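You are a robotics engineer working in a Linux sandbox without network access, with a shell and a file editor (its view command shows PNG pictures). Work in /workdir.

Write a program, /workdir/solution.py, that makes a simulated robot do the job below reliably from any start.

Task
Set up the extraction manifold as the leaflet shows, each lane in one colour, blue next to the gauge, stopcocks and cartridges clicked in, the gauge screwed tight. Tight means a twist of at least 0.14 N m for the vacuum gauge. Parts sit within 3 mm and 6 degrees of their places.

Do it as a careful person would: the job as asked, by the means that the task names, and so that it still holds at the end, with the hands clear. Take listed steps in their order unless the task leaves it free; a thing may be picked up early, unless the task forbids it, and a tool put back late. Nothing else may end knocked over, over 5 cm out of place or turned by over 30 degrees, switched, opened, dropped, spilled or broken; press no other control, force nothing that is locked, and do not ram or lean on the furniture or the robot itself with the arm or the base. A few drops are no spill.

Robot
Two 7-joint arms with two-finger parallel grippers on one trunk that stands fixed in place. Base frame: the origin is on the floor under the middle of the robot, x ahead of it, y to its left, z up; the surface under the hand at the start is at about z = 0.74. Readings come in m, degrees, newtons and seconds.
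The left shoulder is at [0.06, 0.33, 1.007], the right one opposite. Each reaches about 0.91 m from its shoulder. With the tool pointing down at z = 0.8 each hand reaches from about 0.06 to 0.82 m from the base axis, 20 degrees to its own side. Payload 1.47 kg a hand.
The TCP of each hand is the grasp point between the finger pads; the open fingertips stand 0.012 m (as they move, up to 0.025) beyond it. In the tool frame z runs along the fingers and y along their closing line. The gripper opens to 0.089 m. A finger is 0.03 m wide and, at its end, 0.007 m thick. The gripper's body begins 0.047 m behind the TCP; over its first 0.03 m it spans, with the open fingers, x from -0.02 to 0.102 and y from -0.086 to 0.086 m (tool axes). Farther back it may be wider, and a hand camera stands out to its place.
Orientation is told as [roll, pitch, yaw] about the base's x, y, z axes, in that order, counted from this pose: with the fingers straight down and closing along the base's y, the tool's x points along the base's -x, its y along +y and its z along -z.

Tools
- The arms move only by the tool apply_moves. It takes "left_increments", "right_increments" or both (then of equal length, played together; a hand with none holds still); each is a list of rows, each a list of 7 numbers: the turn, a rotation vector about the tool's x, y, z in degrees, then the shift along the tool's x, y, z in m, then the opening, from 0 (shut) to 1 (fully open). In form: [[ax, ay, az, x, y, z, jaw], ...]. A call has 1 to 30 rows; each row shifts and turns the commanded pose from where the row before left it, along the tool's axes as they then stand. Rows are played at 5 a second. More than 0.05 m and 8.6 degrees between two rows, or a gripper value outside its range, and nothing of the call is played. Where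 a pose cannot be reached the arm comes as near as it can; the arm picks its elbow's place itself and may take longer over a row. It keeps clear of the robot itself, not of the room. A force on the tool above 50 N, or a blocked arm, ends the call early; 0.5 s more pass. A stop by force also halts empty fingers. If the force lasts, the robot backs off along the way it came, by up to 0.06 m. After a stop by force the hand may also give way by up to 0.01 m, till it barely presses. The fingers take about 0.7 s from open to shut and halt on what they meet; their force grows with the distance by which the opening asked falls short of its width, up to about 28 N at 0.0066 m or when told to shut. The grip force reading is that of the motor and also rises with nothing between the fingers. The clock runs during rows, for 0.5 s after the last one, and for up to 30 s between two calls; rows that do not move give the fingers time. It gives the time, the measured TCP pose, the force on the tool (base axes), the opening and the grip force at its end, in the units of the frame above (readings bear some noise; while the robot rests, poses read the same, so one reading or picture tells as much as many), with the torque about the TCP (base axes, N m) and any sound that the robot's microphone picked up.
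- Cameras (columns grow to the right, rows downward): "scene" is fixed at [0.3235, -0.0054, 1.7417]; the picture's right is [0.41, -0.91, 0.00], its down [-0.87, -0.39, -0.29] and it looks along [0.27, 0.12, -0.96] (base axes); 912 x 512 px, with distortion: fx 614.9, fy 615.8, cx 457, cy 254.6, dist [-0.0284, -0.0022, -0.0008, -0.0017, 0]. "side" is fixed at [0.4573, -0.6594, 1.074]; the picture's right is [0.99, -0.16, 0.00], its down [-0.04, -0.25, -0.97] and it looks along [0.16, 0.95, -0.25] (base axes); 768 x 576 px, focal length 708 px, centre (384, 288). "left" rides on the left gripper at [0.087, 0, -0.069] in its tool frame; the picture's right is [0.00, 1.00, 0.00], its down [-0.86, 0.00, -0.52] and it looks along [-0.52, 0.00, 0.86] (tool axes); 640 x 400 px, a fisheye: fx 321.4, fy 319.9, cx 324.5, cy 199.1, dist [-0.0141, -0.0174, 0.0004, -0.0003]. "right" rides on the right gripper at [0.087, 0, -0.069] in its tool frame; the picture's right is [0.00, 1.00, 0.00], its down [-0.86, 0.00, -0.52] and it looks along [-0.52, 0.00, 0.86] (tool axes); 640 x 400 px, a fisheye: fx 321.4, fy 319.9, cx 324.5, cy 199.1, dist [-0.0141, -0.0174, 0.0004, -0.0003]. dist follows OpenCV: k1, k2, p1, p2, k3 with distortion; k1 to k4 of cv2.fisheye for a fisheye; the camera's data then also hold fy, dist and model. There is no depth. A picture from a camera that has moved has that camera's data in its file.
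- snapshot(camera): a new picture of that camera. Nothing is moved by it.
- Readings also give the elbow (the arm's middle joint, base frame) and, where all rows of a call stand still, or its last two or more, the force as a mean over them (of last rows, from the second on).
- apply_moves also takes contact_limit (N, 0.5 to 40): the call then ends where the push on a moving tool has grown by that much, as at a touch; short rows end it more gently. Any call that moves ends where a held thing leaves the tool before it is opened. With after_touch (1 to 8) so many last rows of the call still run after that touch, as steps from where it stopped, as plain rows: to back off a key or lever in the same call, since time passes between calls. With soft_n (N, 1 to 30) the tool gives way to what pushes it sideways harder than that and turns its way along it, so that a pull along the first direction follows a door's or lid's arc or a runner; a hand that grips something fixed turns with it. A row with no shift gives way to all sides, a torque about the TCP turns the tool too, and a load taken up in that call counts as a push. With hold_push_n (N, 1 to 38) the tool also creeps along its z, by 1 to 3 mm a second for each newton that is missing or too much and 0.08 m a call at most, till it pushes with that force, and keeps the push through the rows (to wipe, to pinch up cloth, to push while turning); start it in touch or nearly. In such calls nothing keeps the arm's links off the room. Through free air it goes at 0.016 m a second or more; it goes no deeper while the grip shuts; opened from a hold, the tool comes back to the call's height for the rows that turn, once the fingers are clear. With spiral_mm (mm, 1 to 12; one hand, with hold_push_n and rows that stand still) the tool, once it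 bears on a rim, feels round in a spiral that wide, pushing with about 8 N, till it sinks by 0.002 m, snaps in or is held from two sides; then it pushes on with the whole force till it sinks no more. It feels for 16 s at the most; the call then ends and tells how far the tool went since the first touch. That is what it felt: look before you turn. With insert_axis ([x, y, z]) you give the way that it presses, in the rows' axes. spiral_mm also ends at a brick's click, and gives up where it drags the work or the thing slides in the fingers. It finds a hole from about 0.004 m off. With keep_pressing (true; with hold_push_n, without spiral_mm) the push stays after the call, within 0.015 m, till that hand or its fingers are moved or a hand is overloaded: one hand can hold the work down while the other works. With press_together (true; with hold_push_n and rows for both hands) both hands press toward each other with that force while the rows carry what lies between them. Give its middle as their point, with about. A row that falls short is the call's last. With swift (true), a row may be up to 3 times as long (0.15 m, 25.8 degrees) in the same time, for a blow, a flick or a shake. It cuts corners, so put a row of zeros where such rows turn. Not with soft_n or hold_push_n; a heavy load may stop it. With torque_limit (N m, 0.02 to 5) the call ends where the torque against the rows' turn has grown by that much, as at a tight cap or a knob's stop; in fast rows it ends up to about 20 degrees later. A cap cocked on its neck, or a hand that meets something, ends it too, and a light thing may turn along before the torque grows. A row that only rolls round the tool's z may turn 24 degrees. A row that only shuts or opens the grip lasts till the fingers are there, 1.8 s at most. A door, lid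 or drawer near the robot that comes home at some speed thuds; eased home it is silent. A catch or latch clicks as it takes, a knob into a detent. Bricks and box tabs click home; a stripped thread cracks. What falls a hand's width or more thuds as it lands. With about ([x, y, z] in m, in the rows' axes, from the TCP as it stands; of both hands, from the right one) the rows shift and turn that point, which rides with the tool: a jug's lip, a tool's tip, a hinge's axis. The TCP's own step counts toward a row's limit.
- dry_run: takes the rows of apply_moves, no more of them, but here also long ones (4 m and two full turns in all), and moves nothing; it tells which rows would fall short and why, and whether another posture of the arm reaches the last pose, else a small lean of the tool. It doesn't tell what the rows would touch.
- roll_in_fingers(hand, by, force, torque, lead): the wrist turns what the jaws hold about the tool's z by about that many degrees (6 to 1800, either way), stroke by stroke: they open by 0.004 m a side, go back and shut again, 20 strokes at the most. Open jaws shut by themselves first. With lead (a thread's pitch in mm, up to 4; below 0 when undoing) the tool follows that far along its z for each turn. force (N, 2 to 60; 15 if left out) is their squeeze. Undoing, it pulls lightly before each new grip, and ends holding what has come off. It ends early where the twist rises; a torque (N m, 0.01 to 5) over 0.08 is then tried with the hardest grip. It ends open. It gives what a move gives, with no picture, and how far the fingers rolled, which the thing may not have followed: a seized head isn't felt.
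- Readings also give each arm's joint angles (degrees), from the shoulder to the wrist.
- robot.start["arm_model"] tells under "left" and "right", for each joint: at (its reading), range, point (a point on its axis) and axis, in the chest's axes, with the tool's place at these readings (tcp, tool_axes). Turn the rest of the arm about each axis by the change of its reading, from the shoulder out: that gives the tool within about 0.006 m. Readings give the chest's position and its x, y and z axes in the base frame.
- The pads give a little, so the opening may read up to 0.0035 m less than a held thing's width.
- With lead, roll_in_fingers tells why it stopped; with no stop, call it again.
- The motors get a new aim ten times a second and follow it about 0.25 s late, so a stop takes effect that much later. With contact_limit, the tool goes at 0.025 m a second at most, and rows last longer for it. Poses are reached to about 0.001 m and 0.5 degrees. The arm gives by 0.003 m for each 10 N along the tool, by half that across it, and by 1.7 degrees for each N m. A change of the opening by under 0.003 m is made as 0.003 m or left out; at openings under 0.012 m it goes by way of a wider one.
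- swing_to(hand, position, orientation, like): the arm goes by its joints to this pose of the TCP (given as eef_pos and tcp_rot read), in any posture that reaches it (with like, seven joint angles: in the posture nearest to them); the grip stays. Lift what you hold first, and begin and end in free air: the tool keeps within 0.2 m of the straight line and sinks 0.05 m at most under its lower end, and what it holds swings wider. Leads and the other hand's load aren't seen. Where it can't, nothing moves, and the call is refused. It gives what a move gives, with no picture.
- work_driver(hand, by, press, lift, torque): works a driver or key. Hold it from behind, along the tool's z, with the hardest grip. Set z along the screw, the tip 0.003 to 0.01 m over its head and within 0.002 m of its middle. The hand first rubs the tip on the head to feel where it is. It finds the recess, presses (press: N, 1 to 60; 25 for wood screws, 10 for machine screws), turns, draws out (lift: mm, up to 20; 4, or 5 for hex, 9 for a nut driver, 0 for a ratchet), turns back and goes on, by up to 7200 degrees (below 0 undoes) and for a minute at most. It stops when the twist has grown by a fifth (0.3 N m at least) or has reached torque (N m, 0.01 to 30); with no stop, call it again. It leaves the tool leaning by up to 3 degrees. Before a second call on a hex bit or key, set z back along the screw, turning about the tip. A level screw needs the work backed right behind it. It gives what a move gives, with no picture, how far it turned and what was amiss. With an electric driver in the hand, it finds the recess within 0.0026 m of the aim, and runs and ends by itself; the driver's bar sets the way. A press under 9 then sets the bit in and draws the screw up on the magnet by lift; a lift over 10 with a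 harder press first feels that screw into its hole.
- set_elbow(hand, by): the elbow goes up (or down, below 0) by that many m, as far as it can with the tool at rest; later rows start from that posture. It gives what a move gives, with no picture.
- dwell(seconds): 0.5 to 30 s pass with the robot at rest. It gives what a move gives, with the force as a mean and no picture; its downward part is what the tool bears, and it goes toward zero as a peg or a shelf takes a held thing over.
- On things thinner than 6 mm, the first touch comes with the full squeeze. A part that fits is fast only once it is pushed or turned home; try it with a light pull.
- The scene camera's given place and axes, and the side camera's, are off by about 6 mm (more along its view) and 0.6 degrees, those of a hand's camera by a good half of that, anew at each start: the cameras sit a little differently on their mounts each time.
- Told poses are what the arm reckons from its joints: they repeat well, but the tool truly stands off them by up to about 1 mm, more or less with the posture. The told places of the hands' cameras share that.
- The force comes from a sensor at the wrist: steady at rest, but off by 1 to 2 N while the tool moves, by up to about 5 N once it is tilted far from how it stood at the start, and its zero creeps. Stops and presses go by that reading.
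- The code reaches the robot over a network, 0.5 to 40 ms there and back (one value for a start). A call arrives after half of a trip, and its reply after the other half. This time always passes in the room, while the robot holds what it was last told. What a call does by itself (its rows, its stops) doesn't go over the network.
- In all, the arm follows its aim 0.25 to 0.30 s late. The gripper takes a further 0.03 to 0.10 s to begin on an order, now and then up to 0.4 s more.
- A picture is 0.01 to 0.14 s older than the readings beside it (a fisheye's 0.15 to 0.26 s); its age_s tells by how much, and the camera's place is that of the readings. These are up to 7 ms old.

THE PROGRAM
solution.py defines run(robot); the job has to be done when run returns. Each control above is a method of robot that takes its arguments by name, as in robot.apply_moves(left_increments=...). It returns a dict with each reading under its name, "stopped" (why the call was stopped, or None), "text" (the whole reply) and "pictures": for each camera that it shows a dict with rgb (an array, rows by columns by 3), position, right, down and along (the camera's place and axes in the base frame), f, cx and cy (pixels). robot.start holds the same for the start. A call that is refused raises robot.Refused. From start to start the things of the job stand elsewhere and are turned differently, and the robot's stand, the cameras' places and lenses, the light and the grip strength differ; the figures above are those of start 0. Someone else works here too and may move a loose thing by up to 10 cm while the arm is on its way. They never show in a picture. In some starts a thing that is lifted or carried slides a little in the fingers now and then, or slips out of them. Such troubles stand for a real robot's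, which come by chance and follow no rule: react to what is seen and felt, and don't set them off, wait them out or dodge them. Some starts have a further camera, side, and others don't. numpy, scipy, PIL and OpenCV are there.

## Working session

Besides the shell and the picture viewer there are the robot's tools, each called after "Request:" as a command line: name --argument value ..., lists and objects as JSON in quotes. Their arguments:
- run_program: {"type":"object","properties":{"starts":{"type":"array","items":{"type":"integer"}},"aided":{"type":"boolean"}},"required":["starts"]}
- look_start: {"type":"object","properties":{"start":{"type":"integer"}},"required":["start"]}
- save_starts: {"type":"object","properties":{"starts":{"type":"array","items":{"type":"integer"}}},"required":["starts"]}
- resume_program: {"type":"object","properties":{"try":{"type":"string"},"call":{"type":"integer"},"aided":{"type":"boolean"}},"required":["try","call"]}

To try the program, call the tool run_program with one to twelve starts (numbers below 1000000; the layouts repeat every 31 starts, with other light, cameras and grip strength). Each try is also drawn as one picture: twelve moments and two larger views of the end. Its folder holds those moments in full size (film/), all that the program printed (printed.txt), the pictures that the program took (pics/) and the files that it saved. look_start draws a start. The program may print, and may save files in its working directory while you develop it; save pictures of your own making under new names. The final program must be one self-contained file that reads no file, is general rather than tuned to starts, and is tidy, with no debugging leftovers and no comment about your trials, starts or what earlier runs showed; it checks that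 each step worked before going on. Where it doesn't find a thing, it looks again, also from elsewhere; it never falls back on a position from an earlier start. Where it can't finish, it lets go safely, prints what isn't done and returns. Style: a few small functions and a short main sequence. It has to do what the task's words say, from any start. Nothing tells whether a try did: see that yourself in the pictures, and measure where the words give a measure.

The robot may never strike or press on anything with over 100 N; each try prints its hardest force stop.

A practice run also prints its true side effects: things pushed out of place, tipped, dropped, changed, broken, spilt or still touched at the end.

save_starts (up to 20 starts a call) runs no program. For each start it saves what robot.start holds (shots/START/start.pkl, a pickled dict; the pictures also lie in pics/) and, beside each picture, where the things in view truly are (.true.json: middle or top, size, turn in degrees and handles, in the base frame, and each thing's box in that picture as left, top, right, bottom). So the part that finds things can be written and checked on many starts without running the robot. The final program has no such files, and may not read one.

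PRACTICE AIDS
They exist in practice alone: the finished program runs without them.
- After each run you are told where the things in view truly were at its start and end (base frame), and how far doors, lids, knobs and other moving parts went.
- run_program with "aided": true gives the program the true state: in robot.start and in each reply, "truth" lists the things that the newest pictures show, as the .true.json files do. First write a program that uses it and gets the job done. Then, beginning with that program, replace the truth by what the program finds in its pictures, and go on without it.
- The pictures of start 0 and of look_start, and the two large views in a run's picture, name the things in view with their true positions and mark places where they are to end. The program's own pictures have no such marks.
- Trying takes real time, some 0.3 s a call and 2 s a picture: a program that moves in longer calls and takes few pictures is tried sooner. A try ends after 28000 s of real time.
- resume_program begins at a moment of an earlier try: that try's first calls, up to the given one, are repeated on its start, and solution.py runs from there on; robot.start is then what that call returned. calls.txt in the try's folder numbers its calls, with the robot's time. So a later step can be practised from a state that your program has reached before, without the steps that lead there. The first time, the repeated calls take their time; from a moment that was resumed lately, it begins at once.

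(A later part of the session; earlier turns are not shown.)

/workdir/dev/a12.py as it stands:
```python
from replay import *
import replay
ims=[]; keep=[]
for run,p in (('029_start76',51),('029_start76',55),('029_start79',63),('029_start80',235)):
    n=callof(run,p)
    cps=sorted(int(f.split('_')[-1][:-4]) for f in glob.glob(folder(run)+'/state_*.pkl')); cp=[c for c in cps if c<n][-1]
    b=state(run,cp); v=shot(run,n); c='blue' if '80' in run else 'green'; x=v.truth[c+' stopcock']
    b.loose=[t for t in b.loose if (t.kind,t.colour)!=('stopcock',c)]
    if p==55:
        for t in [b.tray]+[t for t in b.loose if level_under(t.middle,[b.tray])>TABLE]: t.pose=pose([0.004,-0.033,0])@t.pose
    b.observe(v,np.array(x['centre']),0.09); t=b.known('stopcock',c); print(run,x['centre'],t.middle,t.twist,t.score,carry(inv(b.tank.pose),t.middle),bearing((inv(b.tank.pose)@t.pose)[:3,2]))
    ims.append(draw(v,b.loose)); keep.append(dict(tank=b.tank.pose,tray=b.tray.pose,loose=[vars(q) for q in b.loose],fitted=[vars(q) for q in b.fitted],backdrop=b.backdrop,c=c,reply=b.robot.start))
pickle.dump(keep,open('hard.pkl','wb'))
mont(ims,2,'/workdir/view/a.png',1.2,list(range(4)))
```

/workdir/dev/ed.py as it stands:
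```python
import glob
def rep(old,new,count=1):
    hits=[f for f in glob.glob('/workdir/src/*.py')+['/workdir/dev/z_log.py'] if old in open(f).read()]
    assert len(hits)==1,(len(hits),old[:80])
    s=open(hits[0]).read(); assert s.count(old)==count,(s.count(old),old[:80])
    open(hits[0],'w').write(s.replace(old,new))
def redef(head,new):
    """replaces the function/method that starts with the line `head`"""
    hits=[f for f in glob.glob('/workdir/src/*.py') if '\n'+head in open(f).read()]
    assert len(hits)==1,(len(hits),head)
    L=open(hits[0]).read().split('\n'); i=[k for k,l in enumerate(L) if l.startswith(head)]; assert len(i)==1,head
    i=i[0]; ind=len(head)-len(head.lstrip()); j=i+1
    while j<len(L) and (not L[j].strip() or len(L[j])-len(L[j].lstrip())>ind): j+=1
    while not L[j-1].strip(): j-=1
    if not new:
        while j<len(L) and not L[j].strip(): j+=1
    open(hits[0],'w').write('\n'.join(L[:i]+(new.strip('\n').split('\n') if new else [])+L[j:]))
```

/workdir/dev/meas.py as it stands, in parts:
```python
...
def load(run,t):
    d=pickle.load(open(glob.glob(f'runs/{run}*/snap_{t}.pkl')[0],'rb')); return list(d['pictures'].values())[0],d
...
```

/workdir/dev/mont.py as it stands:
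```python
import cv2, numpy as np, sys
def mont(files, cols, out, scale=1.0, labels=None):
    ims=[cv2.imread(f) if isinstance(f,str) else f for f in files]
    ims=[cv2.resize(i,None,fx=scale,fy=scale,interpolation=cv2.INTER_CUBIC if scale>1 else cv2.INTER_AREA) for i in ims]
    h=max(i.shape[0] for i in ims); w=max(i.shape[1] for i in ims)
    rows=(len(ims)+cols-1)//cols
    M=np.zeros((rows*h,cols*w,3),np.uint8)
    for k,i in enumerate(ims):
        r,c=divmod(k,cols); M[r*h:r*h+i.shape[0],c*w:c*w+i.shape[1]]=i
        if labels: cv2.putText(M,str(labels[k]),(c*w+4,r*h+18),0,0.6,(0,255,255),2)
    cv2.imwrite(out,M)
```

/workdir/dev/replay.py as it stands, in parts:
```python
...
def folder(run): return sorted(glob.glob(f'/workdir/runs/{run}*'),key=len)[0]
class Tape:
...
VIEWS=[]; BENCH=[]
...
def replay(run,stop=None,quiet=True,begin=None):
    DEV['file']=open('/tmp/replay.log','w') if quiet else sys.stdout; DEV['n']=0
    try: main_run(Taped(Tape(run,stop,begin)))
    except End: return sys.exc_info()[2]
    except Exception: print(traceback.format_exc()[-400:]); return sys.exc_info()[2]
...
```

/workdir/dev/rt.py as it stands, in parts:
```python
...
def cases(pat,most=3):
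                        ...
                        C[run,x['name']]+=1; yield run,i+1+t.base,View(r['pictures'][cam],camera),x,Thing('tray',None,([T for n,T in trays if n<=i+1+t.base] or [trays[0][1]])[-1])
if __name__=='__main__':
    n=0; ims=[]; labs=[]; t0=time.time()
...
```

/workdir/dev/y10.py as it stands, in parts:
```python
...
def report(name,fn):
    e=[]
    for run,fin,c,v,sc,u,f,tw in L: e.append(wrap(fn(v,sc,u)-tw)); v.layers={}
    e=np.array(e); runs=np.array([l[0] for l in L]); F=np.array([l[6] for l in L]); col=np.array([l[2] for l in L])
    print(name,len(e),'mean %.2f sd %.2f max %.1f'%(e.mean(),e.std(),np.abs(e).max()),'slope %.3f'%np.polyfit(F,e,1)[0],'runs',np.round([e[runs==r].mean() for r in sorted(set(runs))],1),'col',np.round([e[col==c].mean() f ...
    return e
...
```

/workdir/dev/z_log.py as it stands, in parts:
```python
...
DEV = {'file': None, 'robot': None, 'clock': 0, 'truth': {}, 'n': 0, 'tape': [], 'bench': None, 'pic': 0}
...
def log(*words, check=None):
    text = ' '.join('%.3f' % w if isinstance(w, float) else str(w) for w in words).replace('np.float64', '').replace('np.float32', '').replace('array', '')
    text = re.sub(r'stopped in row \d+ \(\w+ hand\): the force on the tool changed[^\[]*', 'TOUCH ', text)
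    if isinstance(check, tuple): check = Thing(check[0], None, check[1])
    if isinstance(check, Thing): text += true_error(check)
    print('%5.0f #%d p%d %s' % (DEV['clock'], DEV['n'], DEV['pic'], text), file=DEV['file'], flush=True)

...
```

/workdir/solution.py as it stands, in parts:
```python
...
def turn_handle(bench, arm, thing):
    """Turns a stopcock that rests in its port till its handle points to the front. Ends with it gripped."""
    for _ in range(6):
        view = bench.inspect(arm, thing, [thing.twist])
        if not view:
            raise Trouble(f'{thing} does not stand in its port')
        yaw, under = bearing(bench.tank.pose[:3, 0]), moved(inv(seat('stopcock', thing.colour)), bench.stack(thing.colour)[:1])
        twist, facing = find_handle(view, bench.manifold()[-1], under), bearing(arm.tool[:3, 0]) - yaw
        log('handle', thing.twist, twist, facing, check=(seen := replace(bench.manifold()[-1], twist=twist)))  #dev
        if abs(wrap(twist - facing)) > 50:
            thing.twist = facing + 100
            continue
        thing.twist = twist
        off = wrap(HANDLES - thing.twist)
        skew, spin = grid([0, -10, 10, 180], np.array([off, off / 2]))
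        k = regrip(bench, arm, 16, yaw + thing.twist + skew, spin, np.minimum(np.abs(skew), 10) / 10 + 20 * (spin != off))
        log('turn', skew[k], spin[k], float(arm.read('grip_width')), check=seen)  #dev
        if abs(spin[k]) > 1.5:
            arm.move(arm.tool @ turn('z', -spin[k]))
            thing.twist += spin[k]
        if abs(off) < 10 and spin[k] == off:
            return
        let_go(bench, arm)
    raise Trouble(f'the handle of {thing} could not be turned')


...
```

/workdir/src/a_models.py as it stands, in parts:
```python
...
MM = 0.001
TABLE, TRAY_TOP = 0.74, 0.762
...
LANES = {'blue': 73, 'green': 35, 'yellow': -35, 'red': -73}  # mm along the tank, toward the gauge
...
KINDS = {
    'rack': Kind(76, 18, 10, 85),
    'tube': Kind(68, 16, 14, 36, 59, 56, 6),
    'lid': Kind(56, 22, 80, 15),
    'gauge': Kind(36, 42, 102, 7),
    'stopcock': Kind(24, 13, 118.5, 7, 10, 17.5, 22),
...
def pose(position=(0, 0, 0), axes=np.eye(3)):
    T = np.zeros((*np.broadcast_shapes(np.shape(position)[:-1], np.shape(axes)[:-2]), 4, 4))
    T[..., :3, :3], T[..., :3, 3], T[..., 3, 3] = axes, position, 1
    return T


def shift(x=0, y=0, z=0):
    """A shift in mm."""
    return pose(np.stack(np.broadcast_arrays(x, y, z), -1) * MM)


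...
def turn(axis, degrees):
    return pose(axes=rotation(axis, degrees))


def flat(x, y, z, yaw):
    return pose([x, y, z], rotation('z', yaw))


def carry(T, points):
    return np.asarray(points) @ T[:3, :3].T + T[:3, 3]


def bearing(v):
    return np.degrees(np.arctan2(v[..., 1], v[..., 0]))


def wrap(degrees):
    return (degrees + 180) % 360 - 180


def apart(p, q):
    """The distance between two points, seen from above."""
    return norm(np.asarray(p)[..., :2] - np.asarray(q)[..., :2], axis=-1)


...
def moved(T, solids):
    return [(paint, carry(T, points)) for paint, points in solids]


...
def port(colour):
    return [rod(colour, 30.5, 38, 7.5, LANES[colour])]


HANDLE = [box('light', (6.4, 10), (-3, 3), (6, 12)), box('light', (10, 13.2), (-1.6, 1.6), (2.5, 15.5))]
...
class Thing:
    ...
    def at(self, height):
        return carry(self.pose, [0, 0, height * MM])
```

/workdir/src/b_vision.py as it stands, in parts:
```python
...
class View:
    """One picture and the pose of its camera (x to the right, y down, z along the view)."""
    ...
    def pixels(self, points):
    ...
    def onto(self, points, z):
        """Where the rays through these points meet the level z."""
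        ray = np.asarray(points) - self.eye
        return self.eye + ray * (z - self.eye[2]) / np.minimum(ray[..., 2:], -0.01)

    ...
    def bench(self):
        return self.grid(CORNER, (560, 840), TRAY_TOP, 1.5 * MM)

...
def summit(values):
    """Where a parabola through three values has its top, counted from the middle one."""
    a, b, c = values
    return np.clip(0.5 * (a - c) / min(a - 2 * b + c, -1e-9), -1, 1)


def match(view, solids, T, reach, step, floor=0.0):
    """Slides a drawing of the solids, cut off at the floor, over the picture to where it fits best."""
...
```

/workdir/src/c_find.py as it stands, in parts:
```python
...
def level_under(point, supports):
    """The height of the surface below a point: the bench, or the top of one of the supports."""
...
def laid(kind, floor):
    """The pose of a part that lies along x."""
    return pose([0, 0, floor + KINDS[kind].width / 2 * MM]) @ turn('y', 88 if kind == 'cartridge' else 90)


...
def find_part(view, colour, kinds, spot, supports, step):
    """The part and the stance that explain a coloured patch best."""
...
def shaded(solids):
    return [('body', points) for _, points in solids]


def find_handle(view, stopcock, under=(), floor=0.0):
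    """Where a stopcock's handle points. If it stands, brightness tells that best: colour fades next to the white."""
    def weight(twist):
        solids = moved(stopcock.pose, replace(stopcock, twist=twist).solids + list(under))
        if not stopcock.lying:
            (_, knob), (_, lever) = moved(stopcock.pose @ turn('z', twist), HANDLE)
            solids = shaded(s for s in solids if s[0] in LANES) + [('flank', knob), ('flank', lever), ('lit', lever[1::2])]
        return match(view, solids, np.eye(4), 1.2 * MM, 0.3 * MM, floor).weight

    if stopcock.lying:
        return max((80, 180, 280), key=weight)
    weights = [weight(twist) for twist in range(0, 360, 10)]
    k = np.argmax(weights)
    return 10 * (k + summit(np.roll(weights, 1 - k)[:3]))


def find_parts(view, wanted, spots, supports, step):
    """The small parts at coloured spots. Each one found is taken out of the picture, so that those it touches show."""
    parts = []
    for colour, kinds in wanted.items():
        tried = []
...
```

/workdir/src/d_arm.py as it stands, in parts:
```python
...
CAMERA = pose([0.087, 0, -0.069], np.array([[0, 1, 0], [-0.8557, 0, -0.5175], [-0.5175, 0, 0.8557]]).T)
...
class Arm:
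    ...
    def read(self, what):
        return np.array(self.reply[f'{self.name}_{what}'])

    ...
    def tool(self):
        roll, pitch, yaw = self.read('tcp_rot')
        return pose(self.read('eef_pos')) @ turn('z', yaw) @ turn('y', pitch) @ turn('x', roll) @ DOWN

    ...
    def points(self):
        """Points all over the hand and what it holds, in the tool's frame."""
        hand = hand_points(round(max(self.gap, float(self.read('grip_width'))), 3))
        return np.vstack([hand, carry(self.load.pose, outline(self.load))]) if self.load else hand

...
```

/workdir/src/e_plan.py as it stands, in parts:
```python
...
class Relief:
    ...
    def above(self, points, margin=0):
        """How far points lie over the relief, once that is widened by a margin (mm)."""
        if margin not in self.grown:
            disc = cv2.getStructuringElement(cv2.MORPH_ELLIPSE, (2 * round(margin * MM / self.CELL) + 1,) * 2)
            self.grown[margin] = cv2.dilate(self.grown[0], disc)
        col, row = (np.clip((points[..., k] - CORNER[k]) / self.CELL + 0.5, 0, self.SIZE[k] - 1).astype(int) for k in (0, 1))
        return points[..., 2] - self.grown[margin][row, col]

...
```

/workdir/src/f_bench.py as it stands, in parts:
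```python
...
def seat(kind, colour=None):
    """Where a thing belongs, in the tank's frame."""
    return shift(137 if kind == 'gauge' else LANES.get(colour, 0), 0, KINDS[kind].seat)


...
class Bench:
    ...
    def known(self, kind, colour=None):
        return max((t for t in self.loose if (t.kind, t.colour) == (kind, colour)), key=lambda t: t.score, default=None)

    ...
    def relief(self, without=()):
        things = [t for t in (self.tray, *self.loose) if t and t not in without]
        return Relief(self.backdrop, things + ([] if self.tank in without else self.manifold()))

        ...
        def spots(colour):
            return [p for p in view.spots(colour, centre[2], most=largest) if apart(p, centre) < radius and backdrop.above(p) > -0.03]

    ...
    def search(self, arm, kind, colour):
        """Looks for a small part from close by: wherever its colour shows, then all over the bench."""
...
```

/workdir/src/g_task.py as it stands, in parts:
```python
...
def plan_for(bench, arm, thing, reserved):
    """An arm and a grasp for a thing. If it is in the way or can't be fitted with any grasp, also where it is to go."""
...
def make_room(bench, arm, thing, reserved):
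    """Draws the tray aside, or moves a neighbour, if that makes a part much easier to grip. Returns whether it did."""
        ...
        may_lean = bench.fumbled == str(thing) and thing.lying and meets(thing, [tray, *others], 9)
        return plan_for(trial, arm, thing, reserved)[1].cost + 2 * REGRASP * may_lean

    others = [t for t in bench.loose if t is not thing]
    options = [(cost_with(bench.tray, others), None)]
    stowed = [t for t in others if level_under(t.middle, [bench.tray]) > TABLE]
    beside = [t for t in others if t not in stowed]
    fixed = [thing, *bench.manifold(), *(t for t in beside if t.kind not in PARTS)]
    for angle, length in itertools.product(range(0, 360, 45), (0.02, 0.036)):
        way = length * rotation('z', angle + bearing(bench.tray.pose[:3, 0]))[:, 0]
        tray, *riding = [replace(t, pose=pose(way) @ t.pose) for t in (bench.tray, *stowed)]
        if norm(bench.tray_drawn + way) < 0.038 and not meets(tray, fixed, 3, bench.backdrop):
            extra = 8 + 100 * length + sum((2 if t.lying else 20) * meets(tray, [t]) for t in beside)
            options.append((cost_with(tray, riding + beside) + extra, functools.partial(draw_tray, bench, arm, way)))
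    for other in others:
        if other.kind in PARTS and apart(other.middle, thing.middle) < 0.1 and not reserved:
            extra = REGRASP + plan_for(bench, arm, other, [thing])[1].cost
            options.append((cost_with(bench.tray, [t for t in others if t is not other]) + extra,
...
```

```bash
cd /workdir/dev && cat > h1.py <<'E'
from replay import *
import re
out=[]
for f in sorted(glob.glob('/workdir/runs/0[23]*/log.txt')):
    run=f.split('/')[-2]; lines=open(f).read().splitlines()
    if not any(' handle ' in l for l in lines): continue
    t=Tape(run)
    last=sorted(glob.glob(folder(run)+'/state_*.pkl'),key=lambda f:int(f.split('_')[-1][:-4])); M=pickle.load(open(last[-1],'rb'))['mounts']
    for a,l in zip(lines,lines[1:]):
        if re.search(r'p\d+ handle ',l):
            n=int(re.search(r'#(\d+)',l)[1]); c=re.search(r'inspect the (\w+)',a)[1]
            name,k,r=t.tape[n-1-t.base]; assert name=='snapshot'
            cam=k['camera']; arm=Arm(t,cam); arm.reply=t.tape[n-2-t.base][2]
            tr={}
            for _,_,x in t.tape[:n-t.base]:
                if not isinstance(x,str): tr.update({y['name']:y for y in x.get('truth',[])})
            if 'manifold lid' not in tr: continue
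            out.append(dict(run=run,n=n,c=c,pic=r['pictures'][cam],camera=arm.tool@M[cam=='right'],tool=arm.tool,lid=tr['manifold lid'],cock=tr[c+' stopcock'],line=l))
pickle.dump(out,open('handles.pkl','wb')); print(len(out))
E
python3 h1.py && cat > h2.py <<'E'
from replay import *
L=[]
for o in pickle.load(open('handles.pkl','rb')):
    c=o['c']; lid=o['lid']; t=o['cock']; v=View(o['pic'],o['camera']); VIEWS.clear()
    B=flat(*lid['centre'][:2],TABLE,lid['yaw']); under=moved(inv(seat('stopcock',c))@seat('lid'),port(c)); sc=Thing('stopcock',c,B@seat('stopcock',c))
    tw=wrap(t['yaw']-90-lid['yaw']); facing=bearing(o['tool'][:3,0])-lid['yaw']
    sc.pose=match(v,shaded(sc.solids+under),sc.pose,0.012,0.6*MM).pose
    v.picture={k:x for k,x in v.picture.items() if k!='rgb'}; v.layers={}
    L.append(dict(run=o['run'],n=o['n'],c=c,v=v,sc=sc,under=under,tw=tw,f=wrap(tw-facing),facing=facing))
def patch(o,lab):
    v=o['v']; c=np.int32(v.pixels(o['sc'].at(9))); im=np.uint8(np.clip(v.rgb[c[1]-36:c[1]+36,c[0]-32:c[0]+32,::-1],0,255)); im=cv2.resize(im,None,fx=3,fy=3,interpolation=cv2.INTER_CUBIC)
    cv2.putText(im,lab,(3,14),0,0.45,(0,0,0),1); return im
def sheet(ims,cols=6):
    ims=ims+[ims[0]*0]*(-len(ims)%cols); cv2.imwrite('/workdir/view/a.png',np.vstack([np.hstack(ims[i:i+cols]) for i in range(0,len(ims),cols)]))
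def report(name,fn,sel=None):
    S=[o for o in L if abs(o['f'])<45] if sel is None else sel; e=[]
    for o in S: e.append(wrap(fn(o)-o['tw'])); o['v'].layers={}
    e=np.array(e); g=np.abs(e)<15
    print(name,len(e),'gross',(~g).sum(),'mean %.2f sd %.2f max %.1f'%(e[g].mean(),e[g].std(),np.abs(e[g]).max()),'>4:',(np.abs(e[g])>4).sum(),flush=True); return S,e
if __name__=='__main__':
    S,e=report('now',lambda o:find_handle(o['v'],o['sc'],o['under']))
    ks=list(np.argsort(-np.abs(e))[:18])+list(np.argsort(np.abs(e))[:6])
    sheet([patch(S[k],'%s e%.0f f%.0f'%(S[k]['run'][-3:],e[k],S[k]['f'])) for k in ks])
    print(len(L),np.histogram([abs(o['f']) for o in L],[0,15,30,45,60,90,135,180])[0])
E
time python3 h2.py
```

```text
208
now 184 gross 7 mean -0.08 sd 1.53 max 3.6 >4: 0
208 [153  21  10   2   5  10   7]
real	0m17.555s
user	0m17.269s
sys	0m0.444s
```

View /workdir/view/a.png

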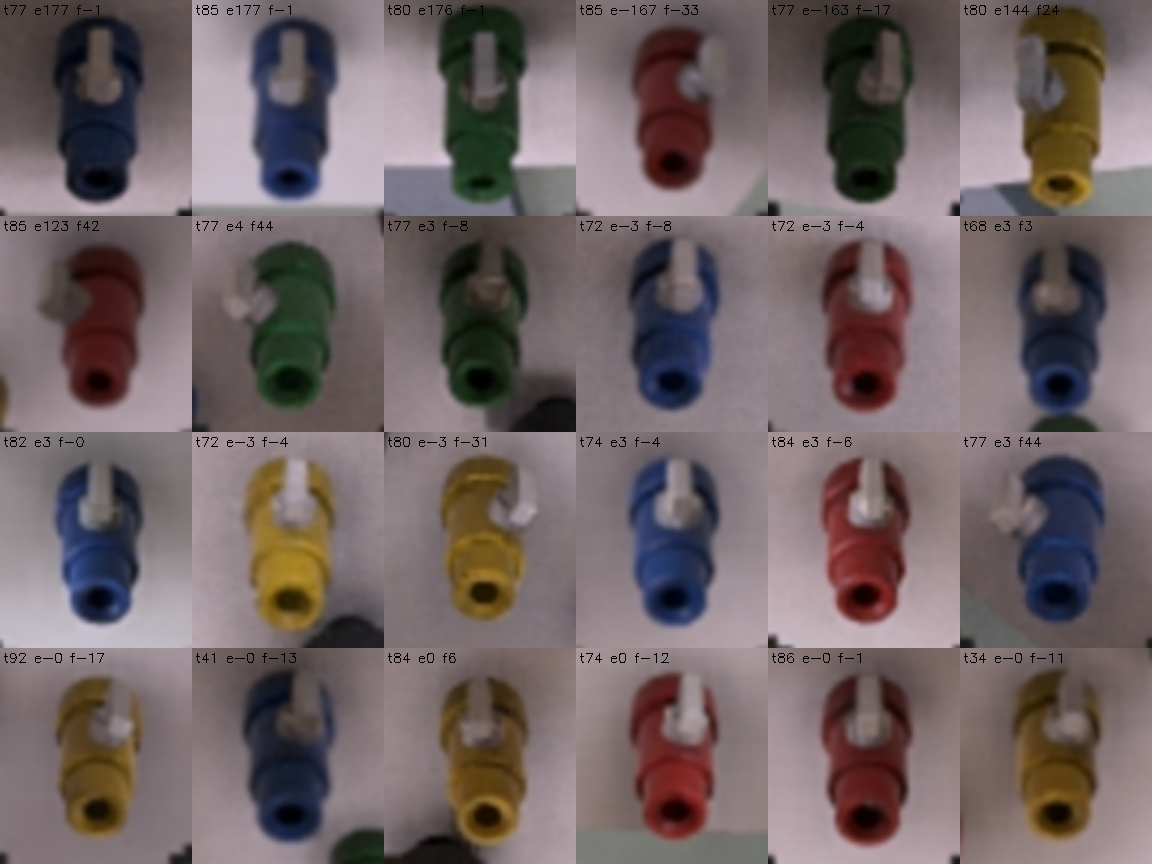

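```bash
cd /workdir/dev && cat > h3.py <<'E'
from h2 import *
def fh(view, stopcock, under=(), floor=0.0, mode=0):
    def weight(twist, by_shade):
        solids = moved(stopcock.pose, replace(stopcock, twist=twist).solids + list(under))
        if by_shade:
            (_, knob), (_, lever) = moved(stopcock.pose @ turn('z', twist), HANDLE)
            solids = shaded(s for s in solids if s[0] in LANES) + [('flank', knob), ('flank', lever), ('lit', lever[1::2])]
        elif mode: solids=[(p if p in LANES else 'none',q) for p,q in solids]
        return match(view, solids, np.eye(4), 1.2 * MM, 0.3 * MM, floor).weight
    rough = max(range(0,360,20), key=lambda twist: weight(twist, False))
    twists = rough + np.arange(-40, 41, 10)
    weights = [weight(twist, True) for twist in twists]
    k = 1 + np.argmax(weights[1:-1])
    return twists[k] + 10 * summit(weights[k-1:k+2]), rough
for mode in (0,1):
    report('rough',lambda o:fh(o['v'],o['sc'],o['under'],mode=mode)[1])
    S,e=report('fine',lambda o:fh(o['v'],o['sc'],o['under'],mode=mode)[0])
    far=[o for o in L if abs(o['f'])>=45]
    print([(int(o['f']),int(wrap(fh(o['v'],o['sc'],o['under'],mode=mode)[0]-o['facing']))) for o in far])
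print([(int(o['f']),int(wrap(find_handle(o['v'],o['sc'],o['under'])-o['facing']))) for o in far])
E
python3 h3.py
```

```text
rough 184 gross 67 mean 0.49 sd 6.49 max 13.0 >4: 71
fine 184 gross 67 mean 0.06 sd 1.56 max 4.0 >4: 1
[(82, 154), (-68, -42), (-168, -106), (91, 93), (-69, -70), (-169, -177), (105, -170), (-116, 107), (143, 124), (-101, -164), (128, 117), (-101, 93), (144, 124), (-75, -175), (-175, -157), (84, 140), (-101, 89), (158, 95), (59, 86), (-133, 158), (111, 158), (-58, -55), (-158, -177), (101, -154)]
rough 184 gross 106 mean 0.67 sd 6.10 max 13.0 >4: 44
fine 184 gross 104 mean -0.24 sd 1.81 max 7.0 >4: 2
[(82, 83), (-68, -42), (-168, -106), (91, 93), (-69, -70), (-169, -177), (105, 165), (-116, 107), (143, 124), (-101, -50), (128, 117), (-101, 90), (144, -105), (-75, -97), (-175, -98), (84, 73), (-101, 89), (158, 95), (59, 86), (-133, 158), (111, -97), (-58, -55), (-158, -177), (101, -95)]
[(82, 154), (-68, 177), (-168, 170), (91, -163), (-69, 165), (-169, -177), (105, -170), (-116, -167), (143, -158), (-101, 174), (128, 117), (-101, 170), (144, 169), (-75, -175), (-175, 161), (84, 140), (-101, 154), (158, -160), (59, -169), (-133, 158), (111, -177), (-58, 156), (-158, -177), (101, -154)]
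```

```bash
cd /workdir/dev && cat > h3.py <<'E'
from h2 import *
far=[o for o in L if abs(o['f'])>=45]
def rough(o,mode,step):
    view,stopcock,under=o['v'],o['sc'],o['under']
    def weight(twist):
        solids = moved(stopcock.pose, replace(stopcock, twist=twist).solids + list(under))
        (_, knob), (_, lever) = moved(stopcock.pose @ turn('z', twist), HANDLE)
        body=[s for s in solids if s[0] in LANES]
        if mode=='flank': solids=shaded(body)+[('flank', knob), ('flank', lever)]
        if mode=='lit': solids=shaded(body)+[('flank', knob), ('flank', lever), ('lit', lever[1::2])]
        if mode=='colour': solids=body+[('none',knob),('none',lever)]
        return match(view, solids, np.eye(4), 1.2 * MM, step * MM).weight
    w=[weight(t) for t in range(0,360,20)]
    return 20*np.argmax(w)
for mode,step in (('flank',0.3),('flank',0.6),('lit',0.6),('colour',0.6),('colour',0.9),('both',0.6)):
    e=np.array([wrap(rough(o,mode,step)-o['tw']) for o in L if abs(o['f'])<45]); 
    print(mode,step,(np.abs(e)>25).sum(),'far wrongly near',[(int(o['f']),int(g)) for o in far if abs(g:=wrap(rough(o,mode,step)-o['facing']))<50],flush=True)
    for o in L: o['v'].layers={}
E
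python3 h3.py
```

```text
flank 0.3 102 far wrongly near []
flank 0.6 7 far wrongly near []
lit 0.6 13 far wrongly near []
colour 0.6 9 far wrongly near []
colour 0.9 0 far wrongly near []
both 0.6 0 far wrongly near [(-68, -34)]
```

```bash
cd /workdir/dev && grep -l intray *.py; python3 - <<'E'
import pickle
d=pickle.load(open('intray.pkl','rb')); print(len(d), {k:type(v).__name__ for k,v in d[0].items()} if isinstance(d[0],dict) else [type(x) for x in d[0]])
E
cat rt.py
```

```text
v4.py
v5.py
v6.py
100 {'run': 'str', 'n': 'int', 'pic': 'dict', 'camera': 'ndarray', 'T': 'ndarray', 'colour': 'str', 'dist': 'float64'}
"""regression test of part recognition on taped hand pictures"""
from replay import *
import collections
def cases(pat,most=3):
    C=collections.Counter()
    for d in sorted(glob.glob(f'/workdir/runs/{pat}*')):
        run=os.path.basename(d); last=sorted(glob.glob(d+'/state_*.pkl'),key=lambda f:int(f.split('_')[-1][:-4]))
        if not last or not os.path.exists(d+'/tape.pkl'): continue
        st=pickle.load(open(last[-1],'rb')); trays=[(int(f.split('_')[-1][:-4]),pickle.load(open(f,'rb'))['tray']) for f in last]; t=Tape(run); prev=None
        for i,(name,k,r) in enumerate(t.tape):
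            if isinstance(r,str): continue
            if name!='snapshot': prev=r; continue
            cam=k['camera']
            if cam=='scene' or prev is None: continue
            a=Arm(t,cam); a.reply=prev; camera=a.tool@st['mounts'][cam=='right']; v=None
            for x in r.get('truth',[]):
                w=x['name'].split(); p=np.array(x['centre'])
                if w[0] in LANES and (p[2]<0.756 or p[2]==0.775 or abs(p[2]-{'tube':0.78,'stopcock':0.7705,'cartridge':0.781}[w[-1]])<0.002) and C[run,x['name']]<most:
                    v=v or View(r['pictures'][cam],camera); px=v.pixels(p)
                    if 0.12<norm(p-v.eye)<0.3 and 130<px[0]<510 and 40<px[1]<215 and apart(p,a.tool[:3,3])<0.12:
                        C[run,x['name']]+=1; yield run,i+1+t.base,View(r['pictures'][cam],camera),x,Thing('tray',None,([T for n,T in trays if n<=i+1+t.base] or [trays[0][1]])[-1])
if __name__=='__main__':
    n=0; ims=[]; labs=[]; t0=time.time()
    for run,call,v,x,tray in cases(sys.argv[1],int(sys.argv[2])):
        w=x['name'].split(); p=np.array(x['centre']); n+=1; VIEWS.clear()
        parts=[t for t in find_parts(v,dict.fromkeys(LANES,PARTS),lambda c:[q for q in v.spots(c,TRAY_TOP+0.01) if apart(v.onto(q,p[2]),p)<0.035],[tray],0.7*MM) if t.colour==w[0]]
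        good=[t for t in parts if t.kind==w[-1] and norm(t.at(MID[t.kind])-p)<0.007]
        if not good or len(parts)>1:
            print(run,call,x['name'],x['centre'],x['tilt'],'BAD' if not good else 'more',[(t.kind,t.lying,round(float(t.score),2),((t.at(MID[t.kind])-p)/MM).round()) for t in parts],flush=True)
            ims.append(crop(v,p,parts,half=50,scale=2)); labs.append(str(call))
    print(n,len(ims),'%.1f s each'%((time.time()-t0)/n)); mont(ims[:36],9,'/workdir/view/a.png',1,labs[:36])
```

```bash
cd /workdir/dev && cat > h4.py <<'E'
from rt import *
out=[]
for pat in ('02[1-9]','030'):
  for run,call,v,x,tray in cases(pat,2):
    VIEWS.clear()
    if 'stopcock' in x['name'] and x['tilt']<5:
        c=x['name'].split()[0]; p=np.array(x['centre'])
        sp=[q for q in v.spots(c,TRAY_TOP+0.01) if apart(v.onto(q,p[2]),p)<0.015]
        if not sp: continue
        part=find_part(v,c,['stopcock'],sp[0],[tray],0.7*MM)
        if part.lying or part.score<0.4: continue
        out.append(dict(run=run,n=call,pic={k:y for k,y in v.picture.items()},camera=v.camera,part=vars(part),tw=wrap(x['yaw']-90-bearing(part.pose[:3,0]))))
pickle.dump(out[::2],open('intray2.pkl','wb')); print(len(out))
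E
python3 h4.py; cat > h5.py <<'E'
from h2 import *
def fh(view, stopcock, under=(), floor=0.0, step=0.7):
    def solids(twist):
        return moved(stopcock.pose, replace(stopcock, twist=twist).solids + list(under))
    def by_shade(twist):
        (_, knob), (_, lever) = moved(stopcock.pose @ turn('z', twist), HANDLE)
        shades = shaded(s for s in solids(twist) if s[0] in LANES) + [('flank', knob), ('flank', lever), ('lit', lever[1::2])]
        return match(view, shades, np.eye(4), 1.2 * MM, 0.3 * MM, floor).weight
    rough = max(range(0,360,20), key=lambda twist: match(view, solids(twist), np.eye(4), 1.2 * MM, step * MM, floor).weight)
    twists = rough + np.arange(-40, 41, 10)
    weights = [by_shade(twist) for twist in twists]
    k = 1 + np.argmax(weights[1:-1])
    return twists[k] + 10 * summit(weights[k-1:k+2])
far=[o for o in L if abs(o['f'])>=45]
for step in (0.7,0.9):
    report('fine %.1f'%step,lambda o:fh(o['v'],o['sc'],o['under'],step=step))
    print([(int(o['f']),int(g)) for o in far if abs(g:=wrap(fh(o['v'],o['sc'],o['under'],step=step)-o['facing']))<50])
E_=[]
for o in pickle.load(open('intray2.pkl','rb')):
    v=View(o['pic'],o['camera']); VIEWS.clear(); sc=Thing(**o['part'])
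    E_.append([wrap(o['tw']+bearing(sc.pose[:3,0])-bearing(v.eye-sc.middle))]+[wrap(g-o['tw']) for g in (find_handle(v,sc,floor=TRAY_TOP),fh(v,sc,floor=TRAY_TOP),fh(v,sc,floor=TRAY_TOP,step=0.9))])
E_=np.array(E_); print(len(E_),(np.abs(E_[:,1:])>20).sum(0),np.median(np.abs(E_[:,1:]),0)); print(E_[(np.abs(E_[:,1:])>20).any(1)].round())
E
python3 h5.py
```

```text
146
fine 0.7 184 gross 0 mean -0.13 sd 1.64 max 7.0 >4: 2
[]
fine 0.9 184 gross 0 mean -0.13 sd 1.64 max 7.0 >4: 2
[]
73 [0 0 0] [1.332 1.332 1.332]
[]
```

```bash
cd /workdir/dev && python3 - <<'E'
from ed import *
redef('def find_handle(','''
def find_handle(view, stopcock, under=(), floor=0.0):
    """Where a stopcock's handle points. If it stands, brightness tells that best: colour fades next to the white."""
    def solids(twist):
        return moved(stopcock.pose, replace(stopcock, twist=twist).solids + list(under))

    def shades(twist):
        (_, knob), (_, lever) = moved(stopcock.pose @ turn('z', twist), HANDLE)
        return shaded(s for s in solids(twist) if s[0] in LANES) + [('flank', knob), ('flank', lever), ('lit', lever[1::2])]

    def weight(drawing, step):
        return match(view, drawing, np.eye(4), 1.2 * MM, step * MM, floor).weight

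    if stopcock.lying:
        return max((80, 180, 280), key=lambda twist: weight(solids(twist), 0.3))
    twists = max(range(0, 360, 20), key=lambda twist: weight(solids(twist), 0.8)) + np.arange(-40, 41, 10)
    weights = [weight(shades(twist), 0.3) for twist in twists]
    k = 1 + np.argmax(weights[1:-1])
    return twists[k] + 10 * summit(weights[k - 1:k + 2])
''')
E
cat > h6.py <<'E'
from h2 import *
S,e=report('now',lambda o:find_handle(o['v'],o['sc'],o['under']))
print([(S[k]['run'],int(S[k]['f']),e[k].round(1)) for k in np.argsort(-np.abs(e))[:8]])
F=np.array([o['f'] for o in S]); print([(a,b,round(e[(np.abs(F)>=a)&(np.abs(F)<b)].std(),2)) for a,b in ((0,5),(5,12),(12,25),(25,45))],np.polyfit(F,e,1))
E
python3 h6.py
```

```text
now 184 gross 0 mean -0.13 sd 1.64 max 7.0 >4: 2
[('030_start85', 41, np.float64(-7.0)), ('029_start80', 24, np.float64(-4.0)), ('029_start77', 43, np.float64(3.6)), ('029_start77', -8, np.float64(3.3)), ('023_start72', -8, np.float64(-3.2)), ('023_start72', -4, np.float64(-3.2)), ('026_start68', 3, np.float64(3.2)), ('030_start82', 0, np.float64(3.2))]
[(0, 5, np.float64(1.53)), (5, 12, np.float64(1.68)), (12, 25, np.float64(1.2)), (25, 45, np.float64(2.59))] [ 0.013 -0.114]
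```

```bash
cd /workdir/dev && cat > h6.py <<'E'
from h2 import *
print([(int(o['f']),int(wrap(find_handle(o['v'],o['sc'],o['under'])-o['facing']))) for o in L if abs(o['f'])>=36])
E
python3 h6.py
```

```text
[(82, -149), (-68, 105), (-168, -106), (91, 93), (-69, -70), (-169, -177), (105, -170), (-116, 107), (143, 115), (43, 47), (-101, 98), (128, 117), (43, 46), (-101, 93), (144, 124), (44, 45), (-75, -175), (-175, 161), (84, -150), (-101, 89), (158, 95), (59, -98), (-40, -40), (-133, -166), (111, 158), (41, 34), (-58, -55), (-158, -177), (101, -154)]
```

```bash
cd /workdir/dev && python3 - <<'E'
from ed import *
rep("""        if abs(wrap(twist - facing)) > 50:
            thing.twist = facing + 100
""","""        askew = abs(wrap(twist - facing))
        if askew > 50:
            thing.twist = facing + 100
""")
rep("        if abs(off) < 10 and spin[k] == off:\n","        if abs(off) < 10 and spin[k] == off and askew < 36:\n")
E
python3 a12.py; grep -rn "def nudge" /workdir/runs/*/solution.py | head -3; ls /workdir/runs/030_start85 | head -40
```

```text
029_start76 [0.557, -0.037, 0.768] [ 0.555 -0.04   0.768] 280 0.6517643 [0.07  0.169 0.028] -88.01300105957172
029_start76 [0.567, -0.067, 0.767] [ 0.564 -0.069  0.768] 280 0.5789281 [0.095 0.186 0.028] -91.76300105957172
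029_start79 [0.413, 0.055, 0.745] [0.415 0.058 0.746] 80 0.83540094 [ 0.036 -0.059  0.006] 17.19305720228096
029_start80 [0.482, 0.051, 0.745] [0.485 0.049 0.746] 280 0.8409136 [-0.058  0.062  0.006] -1.4394745622869956
/workdir/runs/019_start13/solution.py:1060:def nudge(bench, arm, thing):
/workdir/runs/019_start21/solution.py:1060:def nudge(bench, arm, thing):
/workdir/runs/020_start21/solution.py:1060:def nudge(bench, arm, thing):
calls.txt
film
film.png
log.txt
pics
printed.txt
resumed.pkl
solution.py
state_114.pkl
state_134.pkl
state_14.pkl
state_155.pkl
state_176.pkl
state_199.pkl
state_222.pkl
state_313.pkl
state_397.pkl
state_470.pkl
state_545.pkl
state_570.pkl
state_58.pkl
state_592.pkl
state_614.pkl
state_75.pkl
state_93.pkl
tape.pkl
```

View /workdir/view/a.png

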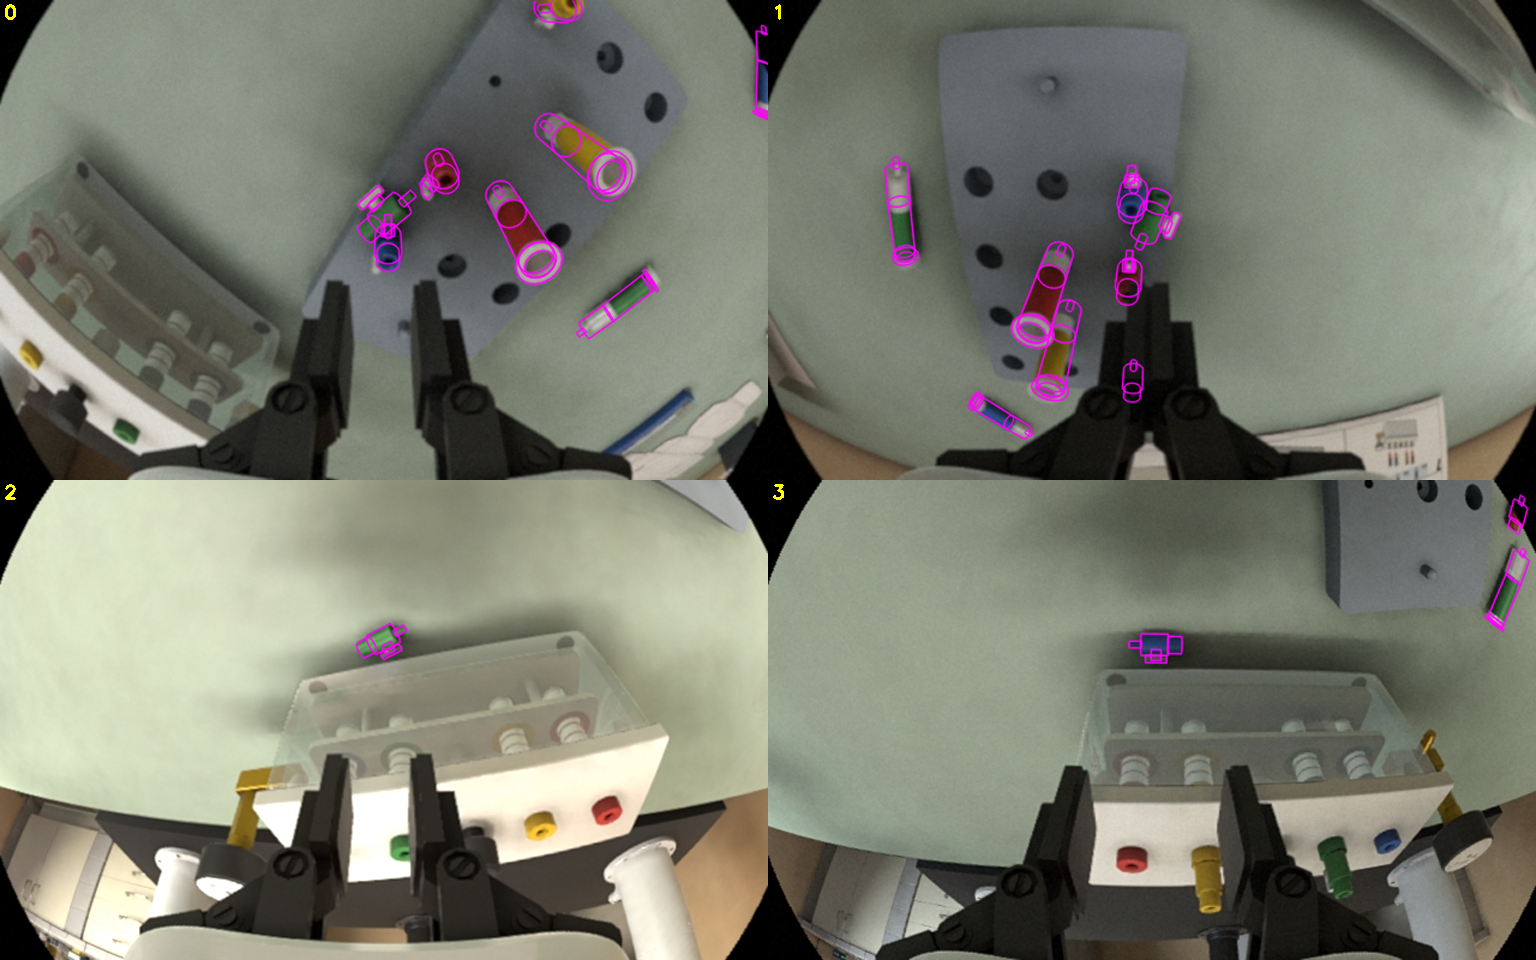

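```bash
cd /workdir && sed -n 1060,1095p runs/020_start21/solution.py; grep -h -i "nudge\|STATE" runs/019*/log.txt runs/020*/log.txt | cut -c1-220 | head -30
```

```text
def nudge(bench, arm, thing):
    """Presses lightly on a lying part with shut fingers, and draws it toward open ground."""
    relief, ways = bench.relief([thing]), 0.03 * rotation('z', np.arange(0, 360, 15))[:, :, 0]
    cramped = sum((relief.clearance(pose(ways * share) @ thing.pose, outline(thing), margin) < -2 * MM) / (1 + margin / 12)
                  for share in (0.3, 0.6, 1, 1.5) for margin in (0, 12, 24))
    way = ways[np.argmin(cramped + 30 * np.maximum(apart(thing.middle + ways, shoulder(arm.side)), 0.6))]
    heading, tilt, x, y = grid(np.arange(0, 360, 15), np.arange(-30, 41, 10), [-9, 0, 9], [-4, 0, 4])
    edge = np.where(tilt, 15 * np.sign(tilt), x)  # the part of the fingertips that touches
    tools = aimed(thing.middle + [0, 0, KINDS[thing.kind].width / 2 * MM], heading, tilt) @ shift(edge, y, -fingertip(0) / MM)
    costs = [effort(hand, tools, 0, relief) + effort(hand, pose(way) @ tools, 0, relief) + detour(hand, tools)
             + np.abs(tilt) / 5 + np.abs(y) / 4 + np.abs(x) / 9 for hand in bench.hands(arm)]
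    which, k = np.unravel_index(np.argmin(costs), np.shape(costs))
    log('nudge', thing, which, costs[which][k], way, heading[k], tilt[k], x[k], y[k], check=thing)  #dev
    if np.isfinite(costs[which][k]):
        arm = bench.hands(arm)[which]
        hover(bench, arm, Plan(tools[k], 0, 0, 0))
        arm.move(shift(z=12) @ tools[k], step=0.005, contact_limit=4)
        arm.move(shift(z=-3) @ tools[k], step=0.002, contact_limit=2.5)
        log('touched', (arm.tool - tools[k])[:3, 3] / MM, arm.read('ft_force'))  #dev
        arm.move(pose(way) @ arm.tool, step=0.002, hold_push_n=3)
        log('drawn', (arm.tool - tools[k])[:3, 3] / MM, arm.read('ft_force'), check=thing)  #dev
        thing.pose = pose(way / 2) @ thing.pose
        let_go(bench, arm)


def hover(bench, arm, plan):
    relief = bench.relief()
    bench.use(arm).gap = plan.gap
    travel(arm, relief.lifted(plan.tool[None], hand_points(round(plan.gap, 3)), 0.05)[0], relief)


def grip(bench, arm, thing, plan):
    """Comes down on a thing, grips it, and lifts it clear."""
    relief, touch = bench.relief([thing]), thing.lying and plan.gap < 0.04
    arm.gap = plan.gap
    arm.move(pose([0, 0, arm.tool[2, 3] - plan.tool[2, 3]]) @ plan.tool)
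   58 #33 p11 STATE the blue stopcock 280 direct inf [0.627, 0.023, 0.748] 89.000 90 [ 0.644 -0.046] [err [ 0.6  6.8 -2.1]]
   58 #33 p11 nudge the blue stopcock 1 1.866 [-0.021  0.021  0.   ] 240 0 -9 0 [err [ 0.6  6.8 -2.1]]
   94 #54 p12 STATE the blue stopcock 280 direct inf [0.628, 0.023, 0.748] 90.000 90 [ 0.642 -0.046] [err [ 0.6  6.5 -2.1]]
  100 #59 p13 STATE the yellow stopcock 80 direct inf [0.729, 0.028, 0.745] -73.000 90 [ 0.637 -0.045] [err [0.9 0.4 0.9]]
  100 #59 p13 nudge the yellow stopcock 1 5.155 [0.008 0.029 0.   ] 345 10 0 0 [err [0.9 0.4 0.9]]
  131 #74 p14 STATE the yellow stopcock 80 direct inf [0.724, 0.024, 0.745] -97.000 90 [ 0.637 -0.045] [err [-0.7 -0.3  0.9]]
   58 #33 p11 STATE the blue stopcock 80 direct inf [0.605, -0.022, 0.745] 87.000 90 [ 0.637 -0.095] [err [ 0.6 -1.3  0.9]]
   58 #33 p11 nudge the blue stopcock 0 1.670 [-0.021  0.021  0.   ] 180 0 0 4 [err [ 0.6 -1.3  0.9]]
   75 #42 p12 STATE the blue stopcock 80 direct inf [0.602, -0.018, 0.745] 97.000 90 [ 0.637 -0.099] [err [ 0.9 -0.8  0.9]]
   77 #45 p13 STATE the green stopcock 80 direct inf [0.693, -0.023, 0.745] -89.000 90 [ 0.637 -0.099] [err [1.2 0.5 0.9]]
   77 #45 p13 nudge the green stopcock 0 4.411 [-0.008  0.029  0.   ] 150 0 0 -4 [err [1.2 0.5 0.9]]
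   94 #54 p14 STATE the green stopcock 80 direct inf [0.691, -0.027, 0.745] -88.000 90 [ 0.638 -0.098] [err [ 0.6 -0.3  0.9]]
   97 #57 p15 STATE the yellow stopcock 80 direct inf [0.751, 0.008, 0.745] -16.000 90 [ 0.638 -0.098] [err [-0.3 -0.6  0.9]]
   97 #57 p15 nudge the yellow stopcock 0 5.075 [-0.026  0.015  0.   ] 45 20 0 0 [err [-0.3 -0.6  0.9]]
  115 #66 p16 STATE the yellow stopcock 80 direct inf [0.753, 0.008, 0.745] -15.000 90 [ 0.638 -0.098] [err [ 0.1 -0.6  0.9]]
  118 #69 p17 STATE the red stopcock 80 direct inf [0.638, -0.022, 0.745] 86.000 90 [ 0.64  -0.097] [err [-1.1 -0.1  0.9]]
  118 #69 p17 nudge the red stopcock 0 1.075 [-0.008  0.029  0.   ] 15 0 0 -4 [err [-1.1 -0.1  0.9]]
  133 #78 p18 STATE the red stopcock 80 direct inf [0.638, -0.018, 0.745] 86.000 90 [ 0.64  -0.097] [err [-1.2 -0.8  0.9]]
```

```bash
cd /workdir/dev && cat > h7.py <<'E'
from fake import *
import replay
def load(s):
    class R: start=s['reply']
    DEV['file']=open('/tmp/replay.log','w'); b=Bench(R); b.tank=Thing('tank',None,s['tank']); b.tray=Thing('tray',None,s['tray']); b.loose=[Thing(**q) for q in s['loose']]; b.fitted=[Thing(**q) for q in s['fitted']]; b.backdrop=s['backdrop']
    b.left.mount=b.right.mount=CAMERA.copy(); return b
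H=pickle.load(open('hard.pkl','rb'))
if __name__=='__main__':
  for s in H:
    b=load(s); t=b.known('stopcock',s['c']); t0=time.time()
    hand,plan,goals=plan_for(b,b.right,t,())
    print(hand.name,plan.cost,bool(goals),None if plan.tool is None else plan.tool[:3,2],'%.1fs'%(time.time()-t0))
    if np.isinf(plan.cost):
        replay.draw_tray=lambda b,a,w:print('  draw',w); replay.pick=lambda b,a,k,c,r:print('  pick',k,c)
        print('  ',make_room(b,b.right,t,()),open('/tmp/replay.log').read()[-150:])
E
python3 h7.py
```

```text
right inf False None 0.3s
  draw [-0.    -0.036  0.   ]
   True     0 #0 p0 make room the green stopcock inf 15.953 (([-0.   , -0.036,  0.   ]),) 9

right inf False None 0.2s
  draw [-0.003 -0.036  0.   ]
   True     0 #0 p0 make room the green stopcock inf 15.961 (([-0.003, -0.036,  0.   ]),) 9

right inf False None 0.3s
   False     0 #0 p0 make room the green stopcock inf inf None 17

right 36.99803505343866 True [-0.172  0.023 -0.985] 0.3s
```

```bash
cd /workdir/dev && cat > h8.py <<'E'
from h7 import *
import collections
rng=np.random.default_rng(0); where=sys.argv[1]; kind=sys.argv[2]; N=int(sys.argv[3]); res=[]; t0=time.time()
replay.draw_tray=lambda *a:None; replay.pick=lambda *a:None
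while len(res)<N:
    s=H[rng.choice([0,2,3])]; b=load(s); c=s['c']; b.loose=[t for t in b.loose if not (t.colour==c and t.kind in ('stopcock',kind))]
    if kind=='tube': b.fitted=[t for t in b.fitted if t.kind=='rack']; b.loose=[t for t in b.loose]
    if where=='tank':
        p=np.array([rng.uniform(-130,175),rng.uniform(-85,85),0]); floor=TABLE; B=b.tank.pose
        if abs(p[1])<42 and abs(p[0])<99: continue
    else:
        p=np.array([rng.uniform(-110,110),rng.uniform(-50,50),0]); floor=TRAY_TOP; B=b.tray.pose
    yaw=rng.uniform(0,360); T=flat(*carry(B,p*MM)[:2],0,bearing(B[:3,0])+yaw)@laid(kind,floor)@shift(z=-KINDS[kind].top/2)
    t=Thing(kind,c,T,0.8,rng.choice([80,280]) if kind=='stopcock' else None)
    pts=np.vstack([q for _,q in moved(T,t.solids)]); pts[:,2]=floor+0.011
    if b.relief().above(pts).min()<0: continue
    b.loose.append(t); hand,plan,goals=plan_for(b,b.right,t,())
    r='direct' if np.isfinite(plan.cost) and not goals else 'aside' if np.isfinite(plan.cost) else 'room' if make_room(b,b.right,t,()) else 'INF'
    res.append((r,*p[:2].round(),int(wrap(2*yaw)/2)))
print(where,kind,collections.Counter(r[0] for r in res),'%.1fs each'%((time.time()-t0)/N)); print([tuple(map(int,r[1:])) for r in res if r[0]=='INF'])
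E
python3 - <<'E'
from ed import *
rep("""    for angle, length in itertools.product(range(0, 360, 45), (0.02, 0.036)):
""","""    for angle, length in itertools.product(range(0, 360, 45), (0.02, 0.036) if level_under(thing.middle, [bench.tray]) == TABLE else ()):
""")
E
(python3 h8.py tank stopcock 60; python3 h8.py tank cartridge 40;  python3 h8.py tank tube 40) > /tmp/o1 & (python3 h8.py tray stopcock 60; python3 h8.py tray cartridge 40; python3 h8.py tray tube 40) > /tmp/o2; wait; cat /tmp/o1 /tmp/o2
```

```text
tank stopcock Counter({'aside': 42, 'INF': 12, 'direct': 3, 'room': 3}) 1.4s each
[(-104, 57, -76), (-121, 37, 5), (-48, 62, -42), (152, 42, -50), (168, 15, -64), (35, -66, -33), (155, 31, -63), (-72, 62, 23), (-80, 60, -64), (125, 47, -40), (107, -56, 27), (119, -48, 27)]
tank cartridge Counter({'direct': 20, 'aside': 16, 'INF': 2, 'room': 2}) 0.7s each
[(142, -46, 44), (-3, 56, 3)]
tank tube Counter({'aside': 24, 'direct': 13, 'INF': 2, 'room': 1}) 0.9s each
[(110, -15, 84), (-70, 52, -4)]
tray stopcock Counter({'direct': 38, 'aside': 19, 'INF': 3}) 0.9s each
[(9, -20, -27), (-73, -10, -32), (17, -31, 9)]
tray cartridge Counter({'direct': 26, 'aside': 13, 'INF': 1}) 0.7s each
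[(-31, 7, -64)]
tray tube Counter({'aside': 30, 'direct': 9, 'INF': 1}) 1.0s each
[(-60, -38, -76)]
```

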